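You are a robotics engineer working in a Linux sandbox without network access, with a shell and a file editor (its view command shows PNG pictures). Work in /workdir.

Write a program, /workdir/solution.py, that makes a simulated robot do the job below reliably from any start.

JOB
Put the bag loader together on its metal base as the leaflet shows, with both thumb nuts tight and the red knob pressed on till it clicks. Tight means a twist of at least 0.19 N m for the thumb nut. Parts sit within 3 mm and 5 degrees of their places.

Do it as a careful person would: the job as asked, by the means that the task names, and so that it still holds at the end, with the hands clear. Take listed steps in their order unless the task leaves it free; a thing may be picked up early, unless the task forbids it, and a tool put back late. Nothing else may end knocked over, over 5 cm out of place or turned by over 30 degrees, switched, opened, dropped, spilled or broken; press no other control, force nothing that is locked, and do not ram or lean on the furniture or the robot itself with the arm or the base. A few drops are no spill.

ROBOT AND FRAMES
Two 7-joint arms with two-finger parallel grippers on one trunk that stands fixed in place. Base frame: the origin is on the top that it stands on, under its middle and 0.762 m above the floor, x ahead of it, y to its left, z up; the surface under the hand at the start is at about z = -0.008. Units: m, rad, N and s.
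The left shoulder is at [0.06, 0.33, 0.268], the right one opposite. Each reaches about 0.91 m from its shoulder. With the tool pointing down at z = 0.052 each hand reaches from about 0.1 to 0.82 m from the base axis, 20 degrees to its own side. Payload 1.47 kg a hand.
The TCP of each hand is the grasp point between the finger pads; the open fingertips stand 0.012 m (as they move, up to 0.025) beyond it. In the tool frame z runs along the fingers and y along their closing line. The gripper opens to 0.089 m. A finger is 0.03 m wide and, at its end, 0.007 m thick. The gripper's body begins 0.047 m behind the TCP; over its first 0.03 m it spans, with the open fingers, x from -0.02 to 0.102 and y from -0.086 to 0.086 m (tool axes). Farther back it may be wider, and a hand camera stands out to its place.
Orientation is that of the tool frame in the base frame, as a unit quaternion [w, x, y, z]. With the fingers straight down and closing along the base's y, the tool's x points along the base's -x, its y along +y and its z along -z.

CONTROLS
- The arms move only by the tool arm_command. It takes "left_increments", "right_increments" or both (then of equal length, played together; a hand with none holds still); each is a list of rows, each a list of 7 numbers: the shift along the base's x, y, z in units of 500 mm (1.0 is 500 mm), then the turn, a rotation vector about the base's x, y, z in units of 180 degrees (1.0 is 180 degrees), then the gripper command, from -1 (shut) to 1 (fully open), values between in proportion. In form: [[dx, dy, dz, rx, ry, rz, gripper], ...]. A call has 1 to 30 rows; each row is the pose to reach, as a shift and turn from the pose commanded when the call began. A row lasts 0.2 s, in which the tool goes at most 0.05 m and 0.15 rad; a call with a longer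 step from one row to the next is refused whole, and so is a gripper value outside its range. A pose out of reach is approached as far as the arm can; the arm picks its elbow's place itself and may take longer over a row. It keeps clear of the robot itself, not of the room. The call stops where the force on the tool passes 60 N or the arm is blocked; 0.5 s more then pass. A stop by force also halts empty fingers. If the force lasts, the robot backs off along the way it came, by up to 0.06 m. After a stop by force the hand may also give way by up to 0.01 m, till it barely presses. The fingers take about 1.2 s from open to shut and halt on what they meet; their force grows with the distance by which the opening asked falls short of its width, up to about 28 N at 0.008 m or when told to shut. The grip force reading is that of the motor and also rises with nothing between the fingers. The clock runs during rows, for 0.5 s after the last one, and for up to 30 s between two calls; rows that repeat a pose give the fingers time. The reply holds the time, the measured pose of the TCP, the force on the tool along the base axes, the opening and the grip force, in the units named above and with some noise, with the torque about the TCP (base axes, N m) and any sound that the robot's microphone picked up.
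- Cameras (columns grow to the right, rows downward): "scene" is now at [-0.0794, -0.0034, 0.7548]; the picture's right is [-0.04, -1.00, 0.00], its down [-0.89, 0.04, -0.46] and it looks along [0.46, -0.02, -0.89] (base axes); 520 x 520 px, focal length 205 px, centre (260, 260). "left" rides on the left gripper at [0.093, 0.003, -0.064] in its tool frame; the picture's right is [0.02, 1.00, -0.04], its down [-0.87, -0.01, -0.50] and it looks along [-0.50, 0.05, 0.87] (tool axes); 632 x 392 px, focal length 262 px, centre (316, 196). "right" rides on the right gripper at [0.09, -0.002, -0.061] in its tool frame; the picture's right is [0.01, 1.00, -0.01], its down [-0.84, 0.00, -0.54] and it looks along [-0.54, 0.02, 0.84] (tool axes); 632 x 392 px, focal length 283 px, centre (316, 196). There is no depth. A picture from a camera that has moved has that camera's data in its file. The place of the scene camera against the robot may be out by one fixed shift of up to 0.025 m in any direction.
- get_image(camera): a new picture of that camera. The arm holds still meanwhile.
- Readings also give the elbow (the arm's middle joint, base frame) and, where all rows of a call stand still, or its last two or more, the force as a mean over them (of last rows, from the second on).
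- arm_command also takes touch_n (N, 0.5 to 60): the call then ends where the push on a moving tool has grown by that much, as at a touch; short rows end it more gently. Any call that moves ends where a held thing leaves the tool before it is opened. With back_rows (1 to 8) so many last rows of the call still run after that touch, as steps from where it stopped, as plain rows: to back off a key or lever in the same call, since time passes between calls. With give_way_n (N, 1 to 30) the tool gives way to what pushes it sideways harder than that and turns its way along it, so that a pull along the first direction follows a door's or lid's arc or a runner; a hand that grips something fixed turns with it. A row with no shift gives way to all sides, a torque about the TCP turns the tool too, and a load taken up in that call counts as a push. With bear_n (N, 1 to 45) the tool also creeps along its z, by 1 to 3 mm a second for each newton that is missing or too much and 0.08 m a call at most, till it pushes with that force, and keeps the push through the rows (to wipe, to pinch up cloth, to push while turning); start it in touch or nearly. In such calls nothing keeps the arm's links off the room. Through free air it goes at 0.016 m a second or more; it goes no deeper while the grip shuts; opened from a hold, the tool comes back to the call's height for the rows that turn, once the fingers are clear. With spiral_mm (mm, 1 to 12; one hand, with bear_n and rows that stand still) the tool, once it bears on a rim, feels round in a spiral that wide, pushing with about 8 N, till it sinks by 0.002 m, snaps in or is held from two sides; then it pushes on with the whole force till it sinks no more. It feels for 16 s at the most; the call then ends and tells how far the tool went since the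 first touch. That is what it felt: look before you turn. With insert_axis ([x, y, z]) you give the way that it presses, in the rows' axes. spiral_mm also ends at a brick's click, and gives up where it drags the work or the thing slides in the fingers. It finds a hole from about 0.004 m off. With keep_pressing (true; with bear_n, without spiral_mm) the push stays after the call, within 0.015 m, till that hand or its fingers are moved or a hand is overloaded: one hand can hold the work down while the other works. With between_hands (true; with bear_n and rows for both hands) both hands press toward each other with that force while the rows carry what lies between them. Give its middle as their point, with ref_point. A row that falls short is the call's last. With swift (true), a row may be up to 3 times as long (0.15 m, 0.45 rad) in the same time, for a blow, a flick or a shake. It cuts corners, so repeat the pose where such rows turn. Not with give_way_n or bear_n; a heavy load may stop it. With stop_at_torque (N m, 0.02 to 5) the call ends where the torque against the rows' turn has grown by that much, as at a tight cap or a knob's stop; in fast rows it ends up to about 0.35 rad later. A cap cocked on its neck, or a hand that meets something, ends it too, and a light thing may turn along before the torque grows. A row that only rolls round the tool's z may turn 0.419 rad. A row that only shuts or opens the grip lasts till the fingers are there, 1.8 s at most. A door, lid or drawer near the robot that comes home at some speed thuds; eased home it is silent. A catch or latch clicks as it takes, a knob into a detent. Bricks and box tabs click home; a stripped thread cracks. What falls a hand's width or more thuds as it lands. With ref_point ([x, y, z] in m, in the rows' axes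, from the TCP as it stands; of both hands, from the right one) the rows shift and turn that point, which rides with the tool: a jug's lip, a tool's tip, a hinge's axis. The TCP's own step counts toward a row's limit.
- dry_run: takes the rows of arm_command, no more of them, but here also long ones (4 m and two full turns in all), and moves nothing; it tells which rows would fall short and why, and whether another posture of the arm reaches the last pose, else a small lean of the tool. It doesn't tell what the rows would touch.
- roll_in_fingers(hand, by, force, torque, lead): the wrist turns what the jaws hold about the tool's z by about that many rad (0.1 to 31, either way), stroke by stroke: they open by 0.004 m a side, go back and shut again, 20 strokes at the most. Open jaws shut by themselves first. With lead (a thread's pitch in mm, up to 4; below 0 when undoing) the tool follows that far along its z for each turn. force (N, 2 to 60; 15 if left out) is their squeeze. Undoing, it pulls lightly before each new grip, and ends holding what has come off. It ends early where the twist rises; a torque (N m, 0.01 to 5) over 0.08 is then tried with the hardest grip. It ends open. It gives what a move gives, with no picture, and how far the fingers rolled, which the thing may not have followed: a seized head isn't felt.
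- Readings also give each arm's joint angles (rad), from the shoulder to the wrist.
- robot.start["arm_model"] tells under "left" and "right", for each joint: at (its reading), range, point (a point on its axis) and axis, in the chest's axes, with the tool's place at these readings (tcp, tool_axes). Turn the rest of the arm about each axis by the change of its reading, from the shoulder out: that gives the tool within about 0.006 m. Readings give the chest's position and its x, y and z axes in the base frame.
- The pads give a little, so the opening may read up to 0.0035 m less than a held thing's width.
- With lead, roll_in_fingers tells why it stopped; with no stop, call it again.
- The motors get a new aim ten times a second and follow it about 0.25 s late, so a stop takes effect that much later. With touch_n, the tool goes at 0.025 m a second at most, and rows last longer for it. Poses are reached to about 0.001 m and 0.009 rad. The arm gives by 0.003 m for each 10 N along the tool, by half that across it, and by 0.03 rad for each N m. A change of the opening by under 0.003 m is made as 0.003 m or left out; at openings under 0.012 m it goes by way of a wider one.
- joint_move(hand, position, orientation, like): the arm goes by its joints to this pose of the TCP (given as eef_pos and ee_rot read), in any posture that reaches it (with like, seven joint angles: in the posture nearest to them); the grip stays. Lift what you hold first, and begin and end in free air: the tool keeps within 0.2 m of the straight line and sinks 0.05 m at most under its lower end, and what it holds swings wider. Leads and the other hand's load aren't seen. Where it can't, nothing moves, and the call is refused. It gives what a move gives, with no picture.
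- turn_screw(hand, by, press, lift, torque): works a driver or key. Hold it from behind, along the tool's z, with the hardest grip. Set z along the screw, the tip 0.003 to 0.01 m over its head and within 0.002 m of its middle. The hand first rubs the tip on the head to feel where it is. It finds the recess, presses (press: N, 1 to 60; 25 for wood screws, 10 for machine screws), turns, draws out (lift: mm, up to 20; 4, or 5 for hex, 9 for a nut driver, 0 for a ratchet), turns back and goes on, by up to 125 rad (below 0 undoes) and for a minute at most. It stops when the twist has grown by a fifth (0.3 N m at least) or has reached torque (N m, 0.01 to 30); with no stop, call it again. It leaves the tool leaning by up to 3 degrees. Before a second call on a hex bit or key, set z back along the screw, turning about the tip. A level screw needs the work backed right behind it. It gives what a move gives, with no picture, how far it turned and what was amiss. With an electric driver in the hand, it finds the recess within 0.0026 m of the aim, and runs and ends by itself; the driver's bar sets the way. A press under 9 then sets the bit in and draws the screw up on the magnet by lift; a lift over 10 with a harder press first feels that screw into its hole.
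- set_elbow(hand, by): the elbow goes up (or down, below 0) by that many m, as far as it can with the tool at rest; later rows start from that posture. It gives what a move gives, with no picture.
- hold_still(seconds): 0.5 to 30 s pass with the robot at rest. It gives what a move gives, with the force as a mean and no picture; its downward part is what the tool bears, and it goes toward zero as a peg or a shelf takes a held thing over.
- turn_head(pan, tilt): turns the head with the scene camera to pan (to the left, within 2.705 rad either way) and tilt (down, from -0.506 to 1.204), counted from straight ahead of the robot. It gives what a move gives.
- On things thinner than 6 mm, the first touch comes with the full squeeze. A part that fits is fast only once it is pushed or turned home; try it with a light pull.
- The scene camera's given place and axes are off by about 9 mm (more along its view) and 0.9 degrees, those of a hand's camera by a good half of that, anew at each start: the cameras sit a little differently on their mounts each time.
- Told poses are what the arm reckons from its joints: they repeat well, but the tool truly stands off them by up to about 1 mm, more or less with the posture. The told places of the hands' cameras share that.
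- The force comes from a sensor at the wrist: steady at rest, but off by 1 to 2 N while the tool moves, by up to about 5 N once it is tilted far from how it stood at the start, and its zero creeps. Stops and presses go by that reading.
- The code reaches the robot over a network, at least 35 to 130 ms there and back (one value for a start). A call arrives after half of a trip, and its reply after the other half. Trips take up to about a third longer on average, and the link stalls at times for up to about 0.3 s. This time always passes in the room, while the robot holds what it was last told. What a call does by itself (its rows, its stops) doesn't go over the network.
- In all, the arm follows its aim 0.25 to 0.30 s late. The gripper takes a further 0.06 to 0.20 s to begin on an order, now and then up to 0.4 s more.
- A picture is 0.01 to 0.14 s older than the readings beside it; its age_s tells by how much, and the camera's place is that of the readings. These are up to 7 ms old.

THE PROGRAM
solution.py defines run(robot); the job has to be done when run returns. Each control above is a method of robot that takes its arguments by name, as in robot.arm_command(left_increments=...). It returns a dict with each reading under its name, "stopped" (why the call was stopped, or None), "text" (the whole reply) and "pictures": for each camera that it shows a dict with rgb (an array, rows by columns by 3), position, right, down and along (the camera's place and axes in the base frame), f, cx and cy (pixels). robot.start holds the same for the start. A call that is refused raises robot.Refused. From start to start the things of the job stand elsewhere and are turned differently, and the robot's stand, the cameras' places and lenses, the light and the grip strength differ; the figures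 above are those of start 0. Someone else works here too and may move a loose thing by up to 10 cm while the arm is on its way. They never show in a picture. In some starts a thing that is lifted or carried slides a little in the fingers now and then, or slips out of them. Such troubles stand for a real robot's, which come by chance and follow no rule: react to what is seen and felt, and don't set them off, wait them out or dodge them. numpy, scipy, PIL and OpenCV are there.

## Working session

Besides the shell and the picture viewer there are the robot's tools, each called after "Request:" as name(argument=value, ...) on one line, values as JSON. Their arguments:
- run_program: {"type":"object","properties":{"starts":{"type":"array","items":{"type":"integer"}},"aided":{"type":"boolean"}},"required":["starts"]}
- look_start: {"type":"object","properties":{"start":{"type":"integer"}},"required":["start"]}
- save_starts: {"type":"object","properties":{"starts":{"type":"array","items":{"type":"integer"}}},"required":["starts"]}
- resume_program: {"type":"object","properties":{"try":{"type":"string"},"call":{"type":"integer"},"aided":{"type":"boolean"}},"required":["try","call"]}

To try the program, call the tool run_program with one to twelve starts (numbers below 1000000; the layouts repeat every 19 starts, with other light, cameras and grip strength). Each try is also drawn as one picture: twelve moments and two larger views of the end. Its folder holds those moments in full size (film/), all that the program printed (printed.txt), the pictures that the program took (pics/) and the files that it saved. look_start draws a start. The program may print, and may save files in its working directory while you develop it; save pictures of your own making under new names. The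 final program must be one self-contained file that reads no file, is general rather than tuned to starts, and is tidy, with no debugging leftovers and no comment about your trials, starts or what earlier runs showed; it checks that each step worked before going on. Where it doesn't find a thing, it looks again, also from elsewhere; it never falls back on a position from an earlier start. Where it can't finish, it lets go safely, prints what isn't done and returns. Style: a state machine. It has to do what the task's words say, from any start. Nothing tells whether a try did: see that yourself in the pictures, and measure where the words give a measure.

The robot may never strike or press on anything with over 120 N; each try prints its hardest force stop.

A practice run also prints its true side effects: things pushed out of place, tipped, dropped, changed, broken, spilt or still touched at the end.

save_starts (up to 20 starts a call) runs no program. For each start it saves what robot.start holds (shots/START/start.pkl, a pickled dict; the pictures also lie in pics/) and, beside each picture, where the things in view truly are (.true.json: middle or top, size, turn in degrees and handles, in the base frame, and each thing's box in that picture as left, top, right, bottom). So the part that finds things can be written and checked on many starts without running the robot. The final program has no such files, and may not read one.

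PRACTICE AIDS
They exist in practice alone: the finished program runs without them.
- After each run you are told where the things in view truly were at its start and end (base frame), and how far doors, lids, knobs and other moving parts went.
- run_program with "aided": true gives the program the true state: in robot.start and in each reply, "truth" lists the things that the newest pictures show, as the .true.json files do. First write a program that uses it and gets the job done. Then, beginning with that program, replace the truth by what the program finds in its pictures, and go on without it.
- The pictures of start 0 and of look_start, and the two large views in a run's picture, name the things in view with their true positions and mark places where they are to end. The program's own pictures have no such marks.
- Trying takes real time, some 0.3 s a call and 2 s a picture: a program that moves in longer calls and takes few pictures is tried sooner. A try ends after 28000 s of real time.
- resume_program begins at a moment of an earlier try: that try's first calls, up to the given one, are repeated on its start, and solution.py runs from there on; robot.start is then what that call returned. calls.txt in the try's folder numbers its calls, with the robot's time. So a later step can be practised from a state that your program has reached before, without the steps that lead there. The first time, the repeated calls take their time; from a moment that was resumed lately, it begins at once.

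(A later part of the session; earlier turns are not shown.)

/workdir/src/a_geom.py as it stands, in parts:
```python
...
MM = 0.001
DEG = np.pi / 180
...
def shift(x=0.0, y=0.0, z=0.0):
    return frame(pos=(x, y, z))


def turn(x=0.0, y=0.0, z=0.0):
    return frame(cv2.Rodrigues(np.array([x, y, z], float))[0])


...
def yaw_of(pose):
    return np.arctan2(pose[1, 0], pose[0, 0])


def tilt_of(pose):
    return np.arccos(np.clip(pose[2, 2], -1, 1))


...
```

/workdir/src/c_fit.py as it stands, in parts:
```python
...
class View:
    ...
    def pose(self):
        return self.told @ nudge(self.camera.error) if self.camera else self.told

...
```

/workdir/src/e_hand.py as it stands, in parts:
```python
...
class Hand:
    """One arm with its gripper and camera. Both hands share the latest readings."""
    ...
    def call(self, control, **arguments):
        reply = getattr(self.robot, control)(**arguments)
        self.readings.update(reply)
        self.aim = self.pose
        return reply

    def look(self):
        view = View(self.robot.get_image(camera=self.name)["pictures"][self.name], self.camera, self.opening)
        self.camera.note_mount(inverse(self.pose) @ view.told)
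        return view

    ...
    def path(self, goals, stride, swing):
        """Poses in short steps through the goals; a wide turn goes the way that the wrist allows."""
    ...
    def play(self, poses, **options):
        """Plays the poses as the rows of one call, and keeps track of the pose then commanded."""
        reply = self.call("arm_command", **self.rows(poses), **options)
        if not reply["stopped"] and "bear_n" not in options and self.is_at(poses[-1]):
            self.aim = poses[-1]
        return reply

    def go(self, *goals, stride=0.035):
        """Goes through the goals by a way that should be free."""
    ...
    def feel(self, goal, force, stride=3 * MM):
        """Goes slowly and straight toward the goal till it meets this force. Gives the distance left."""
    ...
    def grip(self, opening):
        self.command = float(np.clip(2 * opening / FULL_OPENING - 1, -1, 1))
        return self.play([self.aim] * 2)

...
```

```bash
cd /workdir && cat > dev/lg.sh <<'EOF'
#!/bin/bash
# lg.sh run 'from' 'to'
sed -n "/$2/,/$3/p" /workdir/runs/$1/log.txt | sed -e 's/; the commanded pose.*//' -e 's/the force on the tool changed by as much as was asked/TOUCH/' -e 's/ (\(left\|right\) hand)//' -e 's/  */ /g' -e 's/hand would fall short//' -e "s/'//g" | cut -c1-${4:-170}
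EOF
chmod +x dev/lg.sh; grep '^==' runs/008_start9/log.txt | awk '{printf "%s%s(%s) ", $2,$3,$5}'; echo; dev/lg.sh 008_start9 'insert 4' 'choose 5' 420; dev/lg.sh 008_start9 'insert 6' 'choose 7';  dev/lg.sh 008_start9 'insert 7' 'choose 7' 300
```

```text
find_base0(0) survey0(3) survey0(11) choose0(15) inspect0(15) choose0(18) pick0(18) carry0(18) insert0(18) release0(18) choose1(18) inspect1(18) choose1(21) pick1(21) carry1(21) insert1(21) release1(21) choose2(22) inspect2(22) choose2(25) pick2(25) carry2(25) recover2(25) choose2(25) survey2(25) choose2(29) inspect2(29) choose2(32) pick2(32) carry2(32) insert2(32) release2(32) choose3(32) inspect3(32) choose3(35) pick3(35) carry3(35) insert3(35) release3(35) choose4(35) inspect4(36) choose4(38) pick4(38) carry4(38) insert4(38) screw4(39) release4(39) choose5(39) inspect5(39) choose5(42) pick5(42) carry5(43) insert5(43) screw5(43) release5(43) choose6(43) inspect6(43) choose6(47) pick6(47) carry6(47) recover6(47) choose6(47) survey6(47) choose6(53) inspect6(53) choose6(59) pick6(59) carry6(59) insert6(59) release6(59) choose7(59) inspect7(60) choose7(62) pick7(63) carry7(63) insert7(63) press7(63) release7(63) recover7(63) choose7(63) survey7(63) choose7(66) inspect7(68) choose7(69) survey7(69) choose7(71) survey7(71) choose7(73) survey7(73) choose7(75) survey7(75) choose7(77) survey7(77) choose7(79) survey7(79) choose7(82) survey7(82) choose7(85) survey7(85) choose7(88) inspect7(89) choose7(90) survey7(90) choose7(93) survey7(93) choose7(95) survey7(95) choose7(97) survey7(97) choose7(99) survey7(99) choose7(101) survey7(101) choose7(104) survey7(104) choose7(107) survey7(107) 
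== insert 4 cpu 38
177 img right
 fit nut q0.55 [363.3 7.6 98.6] yaw 59.9 tilt 0.3 d [ 0.28 0.28 0.63 0.27 -0.07 -0. ]
178 t318 r n2 d[-0.3 -0.2 0. ] p [361.8 6.5 117.9] F [0.2, 0.2, -0.7] w27.2 g28 q7 0.0 
179 t320 r n4 d[ 0. 0. -8.6] {touch_n: 6} p [361.8 6.9 109.8] F [0.3, 0.2, -0.7] w27.2 g28 q7 0.0 
180 img right
 fit nut q0.56 [362.6 7.4 90.6] yaw 59.9 tilt 0.3 d [0.15 0.21 0.3 0.02 0.03 0. ]
 fit base q0.58 [323.6 -28. 35.5] yaw -90.2 tilt 0.0 d [-0.05 0.03 0.05 -0. -0. 0.09]
181 t321 r n2 d[-0.3 -0.1 -0.3] p [361.8 6.9 109.9] F [0.2, 0.2, -0.8] w27.2 g27 q7 0.0 
182 t323 r n11 d[ 0. 0. -19.2] {touch_n: 6} p [362.7 7.1 98.2] F [0.4, -0.3, 0.3] w27.2 g27 q7 0.1 stopped in row 9: TOUCH
== screw 4 cpu 39
183 img right
184 t365 roll_in_fingers r {by: 12.0, lead: 1.0, torque: 0.3} p [363.5 6.9 95.2] F [0.3, 0.2, -0.1] w41.1 g0 q7 2.4 fingers rolled: 12.008 | strokes: 5
185 img right
186 t416 roll_in_fingers r {by: 12.0, lead: 1.0, torque: 0.3} p [363.7 6.9 91.9] F [0.3, 0.1, -0.2] w41.1 g0 q7 1.8 fingers rolled: 12.008 | strokes: 5
187 img right
188 t463 roll_in_fingers r {by: 12.0, lead: 1.0, torque: 0.3} p [363.2 7. 90. ] F [0.4, -0.2, -0.5] w41.1 g0 q7 -0.0 fingers rolled: 7.191 | strokes: 5 | stopped: the twist at the wrist rose to the torque asked for
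189 img right
== release 4 cpu 39
190 t465 r n2 d[0. 0. 0.] p [363.2 7. 90. ] F [0.4, -0.2, -0.6] w50.0 g0 q7 -0.0 
191 t466 r n3 d[ 0. 0. 24.8] p [362.6 7. 114.8] F [0.4, -0.3, -0.4] w50.0 g0 q7 -0.1 
192 t468 r n2 d[0. 0. 0.] p [362.6 7. 114.7] F [0.5, -0.2, -0.3] w88.7 g0 q7 -0.1 
193 img right
 fit nut q0.51 [363.2 6.9 73.3] yaw 54.9 tilt 0.4 d [ 0.22 0.05 0.52 -0.25 0.26 -4.77]
== choose 5 cpu 39
== insert 6 cpu 59
263 img right
 fit pusher q0.66 [323.4 -56.6 100.6] yaw -0.4 tilt 0.3 d [-0.12 -0.1 0.44 0.04 -0.28 -0.02]
264 t716 r n2 d[0.2 0.1 0. ] p [323.2 -56.4 120.3] F [0.1, 0.1, -0.8] w29.9 g28 q7 0.7 
265 t720 r n13 d[ 0. 0. -34.8] {touch_n: 6} p [323.4 -55.8 85.7] F [0.1, 0.0, -0.7] w29.9 g28 q7 0.8 
266 img right
 fit pusher q0.65 [323.8 -55.7 66.3] yaw -0.4 tilt 0.2 d [ 0.26 0.03 0.23 -0.02 -0.09 -0.07]
 fit base q0.54 [322.8 -28.1 35.6] yaw -90.5 tilt 0.0 d [-0.83 -0.03 0.17 0. 0. -0.23]
267 t721 r n2 d[-1.2 -0.1 -0.1] p [322.3 -55.8 85.7] F [-0.1, 0.1, -0.8] w29.9 g28 q7 0.8 
268 t724 r n12 d[ 0. 0. -21.4] {touch_n: 6} p [322.6 -55.7 67.3] F [-0.1, -0.1, 0.4] w29.9 g28 q7 0.8 stopped in row 12: TOUCH
== release 6 cpu 59
269 t725 r n2 d[0. 0. 0.] p [322.6 -55.8 67.3] F [0.1, -0.1, -0.3] w38.8 g0 q7 0.8 
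270 t727 r n4 d[ 0. 0. 51.7] p [322.1 -55.8 119.5] F [0.1, 0.0, -0.6] w38.8 g0 q7 0.7 
271 t729 r n2 d[0. 0. 0.] p [322.2 -55.8 119.3] F [0.0, 0.0, -0.5] w88.7 g0 q7 0.7 
272 img right
 fit pusher q0.67 [324.2 -56.1 48.9] yaw -0.1 tilt 1.7 d [ 0.76 -0.01 2.45 -0.22 1.67 0.2 ]
== choose 7 cpu 59
== insert 7 cpu 63
288 img right
 fit knob q0.56 [322.8 -56.8 107.8] yaw 119.9 tilt 0.5 d [-0.26 -0.76 0.35 0.5 -0.27 -0. ]
289 t757 r n2 d[0.4 0.9 0. ] p [324.4 -55.2 129.4] F [0.0, 0.3, -0.3] w25.2 g28 q7 -0.3 
290 t759 r n6 d[ 0. 0. -13.9] {touch_n: 6} p [323.8 -55.2 115.9] F [0.2, 0.3, -0.3] w25.2 g28 q7 -0.3 
291 img right
 fit knob q0.56 [323.5 -56.5 93.8] yaw 119.8 tilt 0.3 d [-0.14 -0.47 -0.27 -0.32 0.15 0. ]
 fit base q0.53 [323.6 -28.2 35.5] yaw -90.3 tilt 0.0 d [-0.06 -0.21 0.04 -0. -0. -0.02]
292 t760 r n2 d[0. 0.1 0.3] p [323.7 -55.4 115.7] F [0.1, 0.3, 0.0] w25.2 g28 q7 -0.3 
293 t763 r n11 d[ 0. 0. -18.1] {touch_n: 6} p [324. -55. 100.1] F [-1.0, -0.8, 4.7] w25.2 g28 q7 -0.3 
== press 7 cpu 63
294 t766 r n13 d[ 0. 0. -12.] {touch_n: 40} p [326. -52.5 99.5] F [-6.7, -5.1, 27.8] w25.2 g28 q7 -0.3 
== release 7 cpu 63
295 t768 r n2 d[0. 0. 0.] p [325.7 -52.6 100. ] F [-0.1, -0.1, -0.1] w34.0 g0 q7 -0.3 
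296 t769 r n2 d[ 0. 0. 19.5] p [323.9 -54.9 105.7] F [-0.1, 0.3, -0.2] w34.0 g0 q7 -0.3 
== recover 7 cpu 63
297 t771 r n2 d[0. 0. 0.] p [324. -54.8 105.6] F [0.0, 0.3, -0.2] w42.8 g0 q7 -0.3 
298 t772 r n2 d[ 0. 0. 13.4] p [323.8 -54.9 118.9] F [-0.1, 0.1, -0.2] w42.8 g0 q7 -0.3 
== choose 7 cpu 63
```

```bash
cd /workdir && sed -n '288,298p' runs/008_start9/calls.txt | cut -c1-150; cat src/a_geom.py src/b_kit.py src/c_fit.py src/e_hand.py > solution.py; cat >> solution.py <<'EOF'

import re
def show(h,r,tag=''):
    ex=' | '.join(l for l in r['text'].split('\n') if not re.match(r'^(time|left_|right_|chest|head pan|(left|right) joints allow|taken)',l))
    print(tag,(h.pose[:3,3]*1000).round(1),'tilt%.1f'%(180-tilt_of(h.pose)/DEG),h.force,ex[:150])
def run(robot):
    h=Hand(robot,'right',dict(robot.start)) if 'arm_model' in robot.start else None
    if h is None:
        robot.start['arm_model']={'right':{'point':[[0.06,-0.33,0]]}}; h=Hand(robot,'right',dict(robot.start))
    h.command=-1
    import os; print(os.path.exists('/workdir/runs/008_start9/rec.pkl'))
    a=h.aim
    for dz in (8,11,13,15,17,20,23,26,29,32,35,38,30,20,16,13,10):
        show(h,h.play(h.path([shift(z=-dz*MM)@a],2*MM,.1)+[shift(z=-dz*MM)@a]*2),dz); h.aim=shift(z=-dz*MM)@a
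    h.look()
EOF
```

```text
288 755.7 s get_image
289 756.8 s arm_command
290 758.6 s arm_command
291 758.8 s get_image
292 759.8 s arm_command
293 762.7 s arm_command
294 765.9 s arm_command
295 768.3 s arm_command
296 769.4 s arm_command
297 770.6 s arm_command
298 771.7 s arm_command
```

Request:
resume_program(try="008_start9", call=292)

```text
start 9: the program ran to its end; ended at 786 s after 18 calls; force stops 0; side effects: loader knob is still touched; picture: runs/009_start9/film.png
truly, at the start (base frame, m): nose plate middle [0.458, -0.003, 0.019], turned 98.0 degrees; guide rail middle [0.347, 0.271, 0.014], turned 33.0 degrees; guide rail middle [0.218, 0.142, 0.014], turned 97.0 degrees; bridge bar middle [0.293, -0.148, 0.017], turned -90.0 degrees; pusher block middle [0.426, -0.139, 0.022], turned 147.0 degrees; thumb nut middle [0.463, -0.215, 0.013], turned -44.0 degrees; thumb nut middle [0.337, -0.233, 0.013], turned 49.0 degrees; pusher knob middle [0.488, -0.273, 0.018], turned 141.0 degrees; loader base middle [0.324, -0.028, 0.04], turned -90.0 degrees; bag loader kitting board middle [0.354, -0.008, 0.006], turned -90.0 degrees; bag loader leaflet middle [0.64, 0.017, 0.135], turned -92.0 degrees
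truly, at the end (base frame, m): nose plate middle [0.324, -0.003, 0.038], turned -90.0 degrees; guide rail middle [0.363, -0.029, 0.046], turned -90.0 degrees; guide rail middle [0.285, -0.028, 0.046], turned 90.0 degrees; bridge bar middle [0.324, 0.007, 0.06], turned -90.0 degrees; pusher block middle [0.323, -0.057, 0.058], turned 90.0 degrees; thumb nut middle [0.285, 0.007, 0.073], turned -48.0 degrees; thumb nut middle [0.363, 0.007, 0.073], turned 100.0 degrees; pusher knob middle [0.323, -0.056, 0.094], turned -105.0 degrees; loader base middle [0.324, -0.028, 0.04], turned -90.0 degrees; bag loader kitting board middle [0.354, -0.008, 0.006], turned -90.0 degrees; bag loader leaflet middle [0.64, 0.017, 0.135], turned -92.0 degrees
True
8 [323.8 -55.3 107.6] tilt0.3 [ 0.   0.2 -0.3] 
11 [323.8 -55.3 105.5] tilt0.3 [-0.2  0.3 -0.2] 
13 [323.8 -55.2 103.1] tilt0.3 [-0.2  0.3 -0.2] 
15 [324.1 -55.1 100.9] tilt0.3 [ 0.   0.1 -0.3] 
17 [324.2 -55.  100. ] tilt0.1 [-0.8 -0.5  2.6] 
20 [324.3 -54.5  99.9] tilt0.0 [-1.3 -1.8  8.1] 
23 [325.  -53.8  99.9] tilt0.2 [-3.1 -2.3 14.4] 
26 [325.6 -53.2  99.7] tilt0.3 [-4.  -2.8 20.3] 
29 [325.9 -52.7  99.5] tilt0.3 [-5.8 -4.1 24.8] 
32 [326.2 -52.1  99.3] tilt0.4 [-8.5 -5.  31.6] 
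35 [326.6 -51.1  94.3] tilt0.7 [-5.  -1.5 26.1] 
38 [326.9 -50.5  91.5] tilt0.7 [-5.  -1.5 26. ] 
30 [326.5 -51.7  92. ] tilt0.8 [0.4 2.8 9.5] 
20 [323.8 -55.6  96.3] tilt0.3 [ 0.2  0.  -0.5] 
16 [323.9 -55.6 100.1] tilt0.3 [ 0.1 -0.1 -0.4] 
13 [323.5 -55.6 103.3] tilt0.3 [ 0.1 -0.1 -0.5] 
10 [323.2 -54.8 106.3] tilt0.3 [-0.1  0.1 -0.5]
```

```bash
cd /workdir && cat > dev/xhead.py <<'EOF'

import re
def show(h,r,tag=''):
    ex=' | '.join(l for l in r['text'].split('\n') if not re.match(r'^(time|left_|right_|chest|head pan|(left|right) joints allow|taken)',l))
    print(tag,(h.pose[:3,3]*1000).round(1),'tilt%.1f yaw%.1f w%.1f'%(180-tilt_of(h.pose)/DEG,yaw_of(h.pose)/DEG,h.opening/MM),h.force,r[h.name+'_torque'][2],ex[:250])
    return r
def hand(robot,name):
    robot.start['arm_model']={'right':{'point':[[0.06,-0.33,0]]},'left':{'point':[[0.06,0.33,0]]}}
    return Hand(robot,name,dict(robot.start))
EOF
cat src/a_geom.py src/b_kit.py src/c_fit.py src/e_hand.py dev/xhead.py > solution.py; cat >> solution.py <<'EOF'
def run(robot):
    h=hand(robot,'right'); h.command=-1; a=h.aim
    h.feel(shift(z=-18*MM)@a,4); h.grip(0.035); h.go(shift(z=0.015)@a); h.grip(0)
    print(h.feel(shift(z=-5*MM)@a,3), h.pose[2,3])
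    a=h.aim
    for dz in (4,8,12,14,16,18,20,22,24,10,-5):
        r=show(h,h.play(h.path([shift(z=-dz*MM)@a],2*MM,.1)+[shift(z=-dz*MM)@a]*2),dz); h.aim=shift(z=-dz*MM)@a
        if 'click' in r['text']: print([k for k in r if not k.startswith(('left','right'))], r.get('heard'))
    h.look()
EOF
```

```text
(no output)
```

Request:
resume_program(try="008_start9", call=292)

```text
start 9: the program ran to its end; ended at 787 s after 17 calls; force stops 0; side effects: the hand isn't clear of loader knob; picture: runs/010_start9/film.png
truly, at the start (base frame, m): nose plate middle [0.458, -0.003, 0.019], turned 98.0 degrees; guide rail middle [0.347, 0.271, 0.014], turned 33.0 degrees; guide rail middle [0.218, 0.142, 0.014], turned 97.0 degrees; bridge bar middle [0.293, -0.148, 0.017], turned -90.0 degrees; pusher block middle [0.426, -0.139, 0.022], turned 147.0 degrees; thumb nut middle [0.463, -0.215, 0.013], turned -44.0 degrees; thumb nut middle [0.337, -0.233, 0.013], turned 49.0 degrees; pusher knob middle [0.488, -0.273, 0.018], turned 141.0 degrees; loader base middle [0.324, -0.028, 0.04], turned -90.0 degrees; bag loader kitting board middle [0.354, -0.008, 0.006], turned -90.0 degrees; bag loader leaflet middle [0.64, 0.017, 0.135], turned -92.0 degrees
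truly, at the end (base frame, m): nose plate middle [0.324, -0.002, 0.038], turned -89.0 degrees; guide rail middle [0.364, -0.028, 0.046], turned -90.0 degrees; guide rail middle [0.286, -0.028, 0.046], turned 90.0 degrees; bridge bar middle [0.324, 0.008, 0.06], turned -90.0 degrees; pusher block middle [0.324, -0.055, 0.058], turned 90.0 degrees; thumb nut middle [0.286, 0.007, 0.073], turned -48.0 degrees; thumb nut middle [0.364, 0.007, 0.073], turned 100.0 degrees; pusher knob middle [0.324, -0.055, 0.078], turned -103.0 degrees; loader base middle [0.325, -0.028, 0.04], turned -90.0 degrees; bag loader kitting board middle [0.354, -0.008, 0.006], turned -90.0 degrees; bag loader leaflet middle [0.64, 0.017, 0.135], turned -92.0 degrees
0.006200000000000011 0.1168
4 [324.5 -54.3 116.6] tilt0.1 yaw59.7 w0.0 [-1.3 -0.7  8.1] -0.05 
8 [325.3 -53.8 116.7] tilt0.1 yaw59.8 w0.0 [-3.3 -2.4 16.3] -0.05 
12 [325.9 -52.7 116.4] tilt0.1 yaw59.9 w0.0 [-5.1 -3.8 24.4] -0.04 
14 [326.2 -52.3 116.4] tilt0.1 yaw59.9 w0.0 [-6.1 -4.4 26.8] -0.03 
16 [326.4 -52.4 116.3] tilt0.2 yaw59.9 w0.0 [-6.  -4.6 30.6] -0.04 
18 [326.8 -52.1 116.1] tilt0.2 yaw59.9 w0.0 [-7.4 -5.8 34.8] -0.03 
20 [326.6 -51.5 115.2] tilt0.1 yaw60.0 w0.0 [-9.5 -6.6 38.2] -0.04 heard: snap
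22 [326.7 -51.  115.1] tilt0.1 yaw60.0 w0.0 [-9.8 -7.4 41.6] -0.03 
24 [327.  -50.5 115.1] tilt0.2 yaw60.0 w0.0 [-11.5  -7.2  45.7] -0.04 
10 [326.6 -51.2 115.5] tilt0.5 yaw60.0 w0.0 [-1.7  1.5 16.1] 0.0 
-5 [323.9 -55.5 122. ] tilt0.2 yaw59.8 w0.0 [-0.1  0.  -0.4] -0.04
```

```bash
cd /workdir && cat src/a_geom.py src/b_kit.py src/c_fit.py src/e_hand.py dev/xhead.py > solution.py; cat >> solution.py <<'EOF'
def run(robot):
    h=hand(robot,'right'); h.command=-0.07; h.go(shift(z=3*MM)@h.aim); h.grip(0); a=h.aim
    for d in (1,2,3,5,8,12,16,24,32,40,60,80):
        g=a@turn(z=d*DEG)
        r=show(h,h.play(h.path([g],2*MM,.03)+[g]*2),d); h.aim=g
    h.grip(0.04)
    show(h,h.call("roll_in_fingers", hand=h.name, by=3.0, lead=0.5, torque=1.5))
EOF
```

```text
(no output)
```

Request:
resume_program(try="008_start9", call=188)

```text
start 9: the program ran to its end; ended at 509 s after 16 calls; force stops 0; side effects: the hand isn't clear of loader bridge; picture: runs/011_start9/film.png
truly, at the start (base frame, m): nose plate middle [0.458, -0.003, 0.019], turned 98.0 degrees; guide rail middle [0.347, 0.271, 0.014], turned 33.0 degrees; guide rail middle [0.218, 0.142, 0.014], turned 97.0 degrees; bridge bar middle [0.293, -0.148, 0.017], turned -90.0 degrees; pusher block middle [0.426, -0.139, 0.022], turned 147.0 degrees; thumb nut middle [0.463, -0.215, 0.013], turned -44.0 degrees; thumb nut middle [0.337, -0.233, 0.013], turned 49.0 degrees; pusher knob middle [0.488, -0.273, 0.018], turned 141.0 degrees; loader base middle [0.324, -0.028, 0.04], turned -90.0 degrees; bag loader kitting board middle [0.354, -0.008, 0.006], turned -90.0 degrees; bag loader leaflet middle [0.64, 0.017, 0.135], turned -92.0 degrees
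truly, at the end (base frame, m): nose plate middle [0.324, -0.003, 0.038], turned -90.0 degrees; guide rail middle [0.363, -0.029, 0.046], turned -91.0 degrees; guide rail middle [0.285, -0.028, 0.046], turned 89.0 degrees; bridge bar middle [0.324, 0.007, 0.06], turned -91.0 degrees; pusher block middle [0.426, -0.139, 0.022], turned 147.0 degrees; thumb nut middle [0.463, -0.215, 0.013], turned -44.0 degrees; thumb nut middle [0.363, 0.006, 0.073], turned 97.0 degrees; pusher knob middle [0.488, -0.273, 0.018], turned 141.0 degrees; loader base middle [0.324, -0.028, 0.04], turned -91.0 degrees; bag loader kitting board middle [0.354, -0.008, 0.006], turned -90.0 degrees; bag loader leaflet middle [0.64, 0.017, 0.135], turned -92.0 degrees
1 [362.9   6.8  93. ] tilt0.4 yaw53.9 w27.2 [ 0.8 -0.5 -0.3] 0.14 
2 [363.    6.8  93. ] tilt0.5 yaw52.8 w27.2 [ 0.6 -0.6  0.1] 0.26 
3 [363.1   6.8  92.9] tilt0.5 yaw51.8 w27.2 [ 1.2 -0.2 -0.4] 0.23 
5 [363.2   6.9  92.9] tilt0.4 yaw49.8 w27.5 [ 0.6 -0.2 -0.1] 0.35 
8 [363.3   6.9  92.9] tilt0.5 yaw46.7 w27.5 [ 1.  -0.5 -0.3] 0.15 
12 [363.7   6.9  93. ] tilt0.3 yaw42.8 w28.1 [ 1.1 -0.1 -0.5] 0.12 
16 [363.3   6.6  93. ] tilt0.3 yaw38.6 w28.1 [ 0.9 -0.3 -0.3] 0.13 
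24 [363.6   6.8  92.9] tilt0.1 yaw30.5 w27.5 [ 1.2 -2.7 -0.2] 0.01 
32 [363.3   6.6  93. ] tilt0.3 yaw23.0 w27.2 [ 0.8 -1.   0. ] 0.13 
40 [363.3   6.6  92.9] tilt0.3 yaw14.9 w27.5 [ 0.7 -0.5 -0.6] 0.09 
60 [363.2   6.4  92.8] tilt0.3 yaw-5.3 w27.2 [ 0.4 -0.4 -0.4] -0.01 
80 [363.3   6.6  93.1] tilt0.2 yaw-25.4 w28.1 [-0.1 -2.8 -0.5] 0.09 
 [363.3   6.3  92.6] tilt0.2 yaw-77.7 w42.0 [ 0.1 -0.1 -0.6] -0.04 fingers rolled: 3.002 | strokes: 2
```

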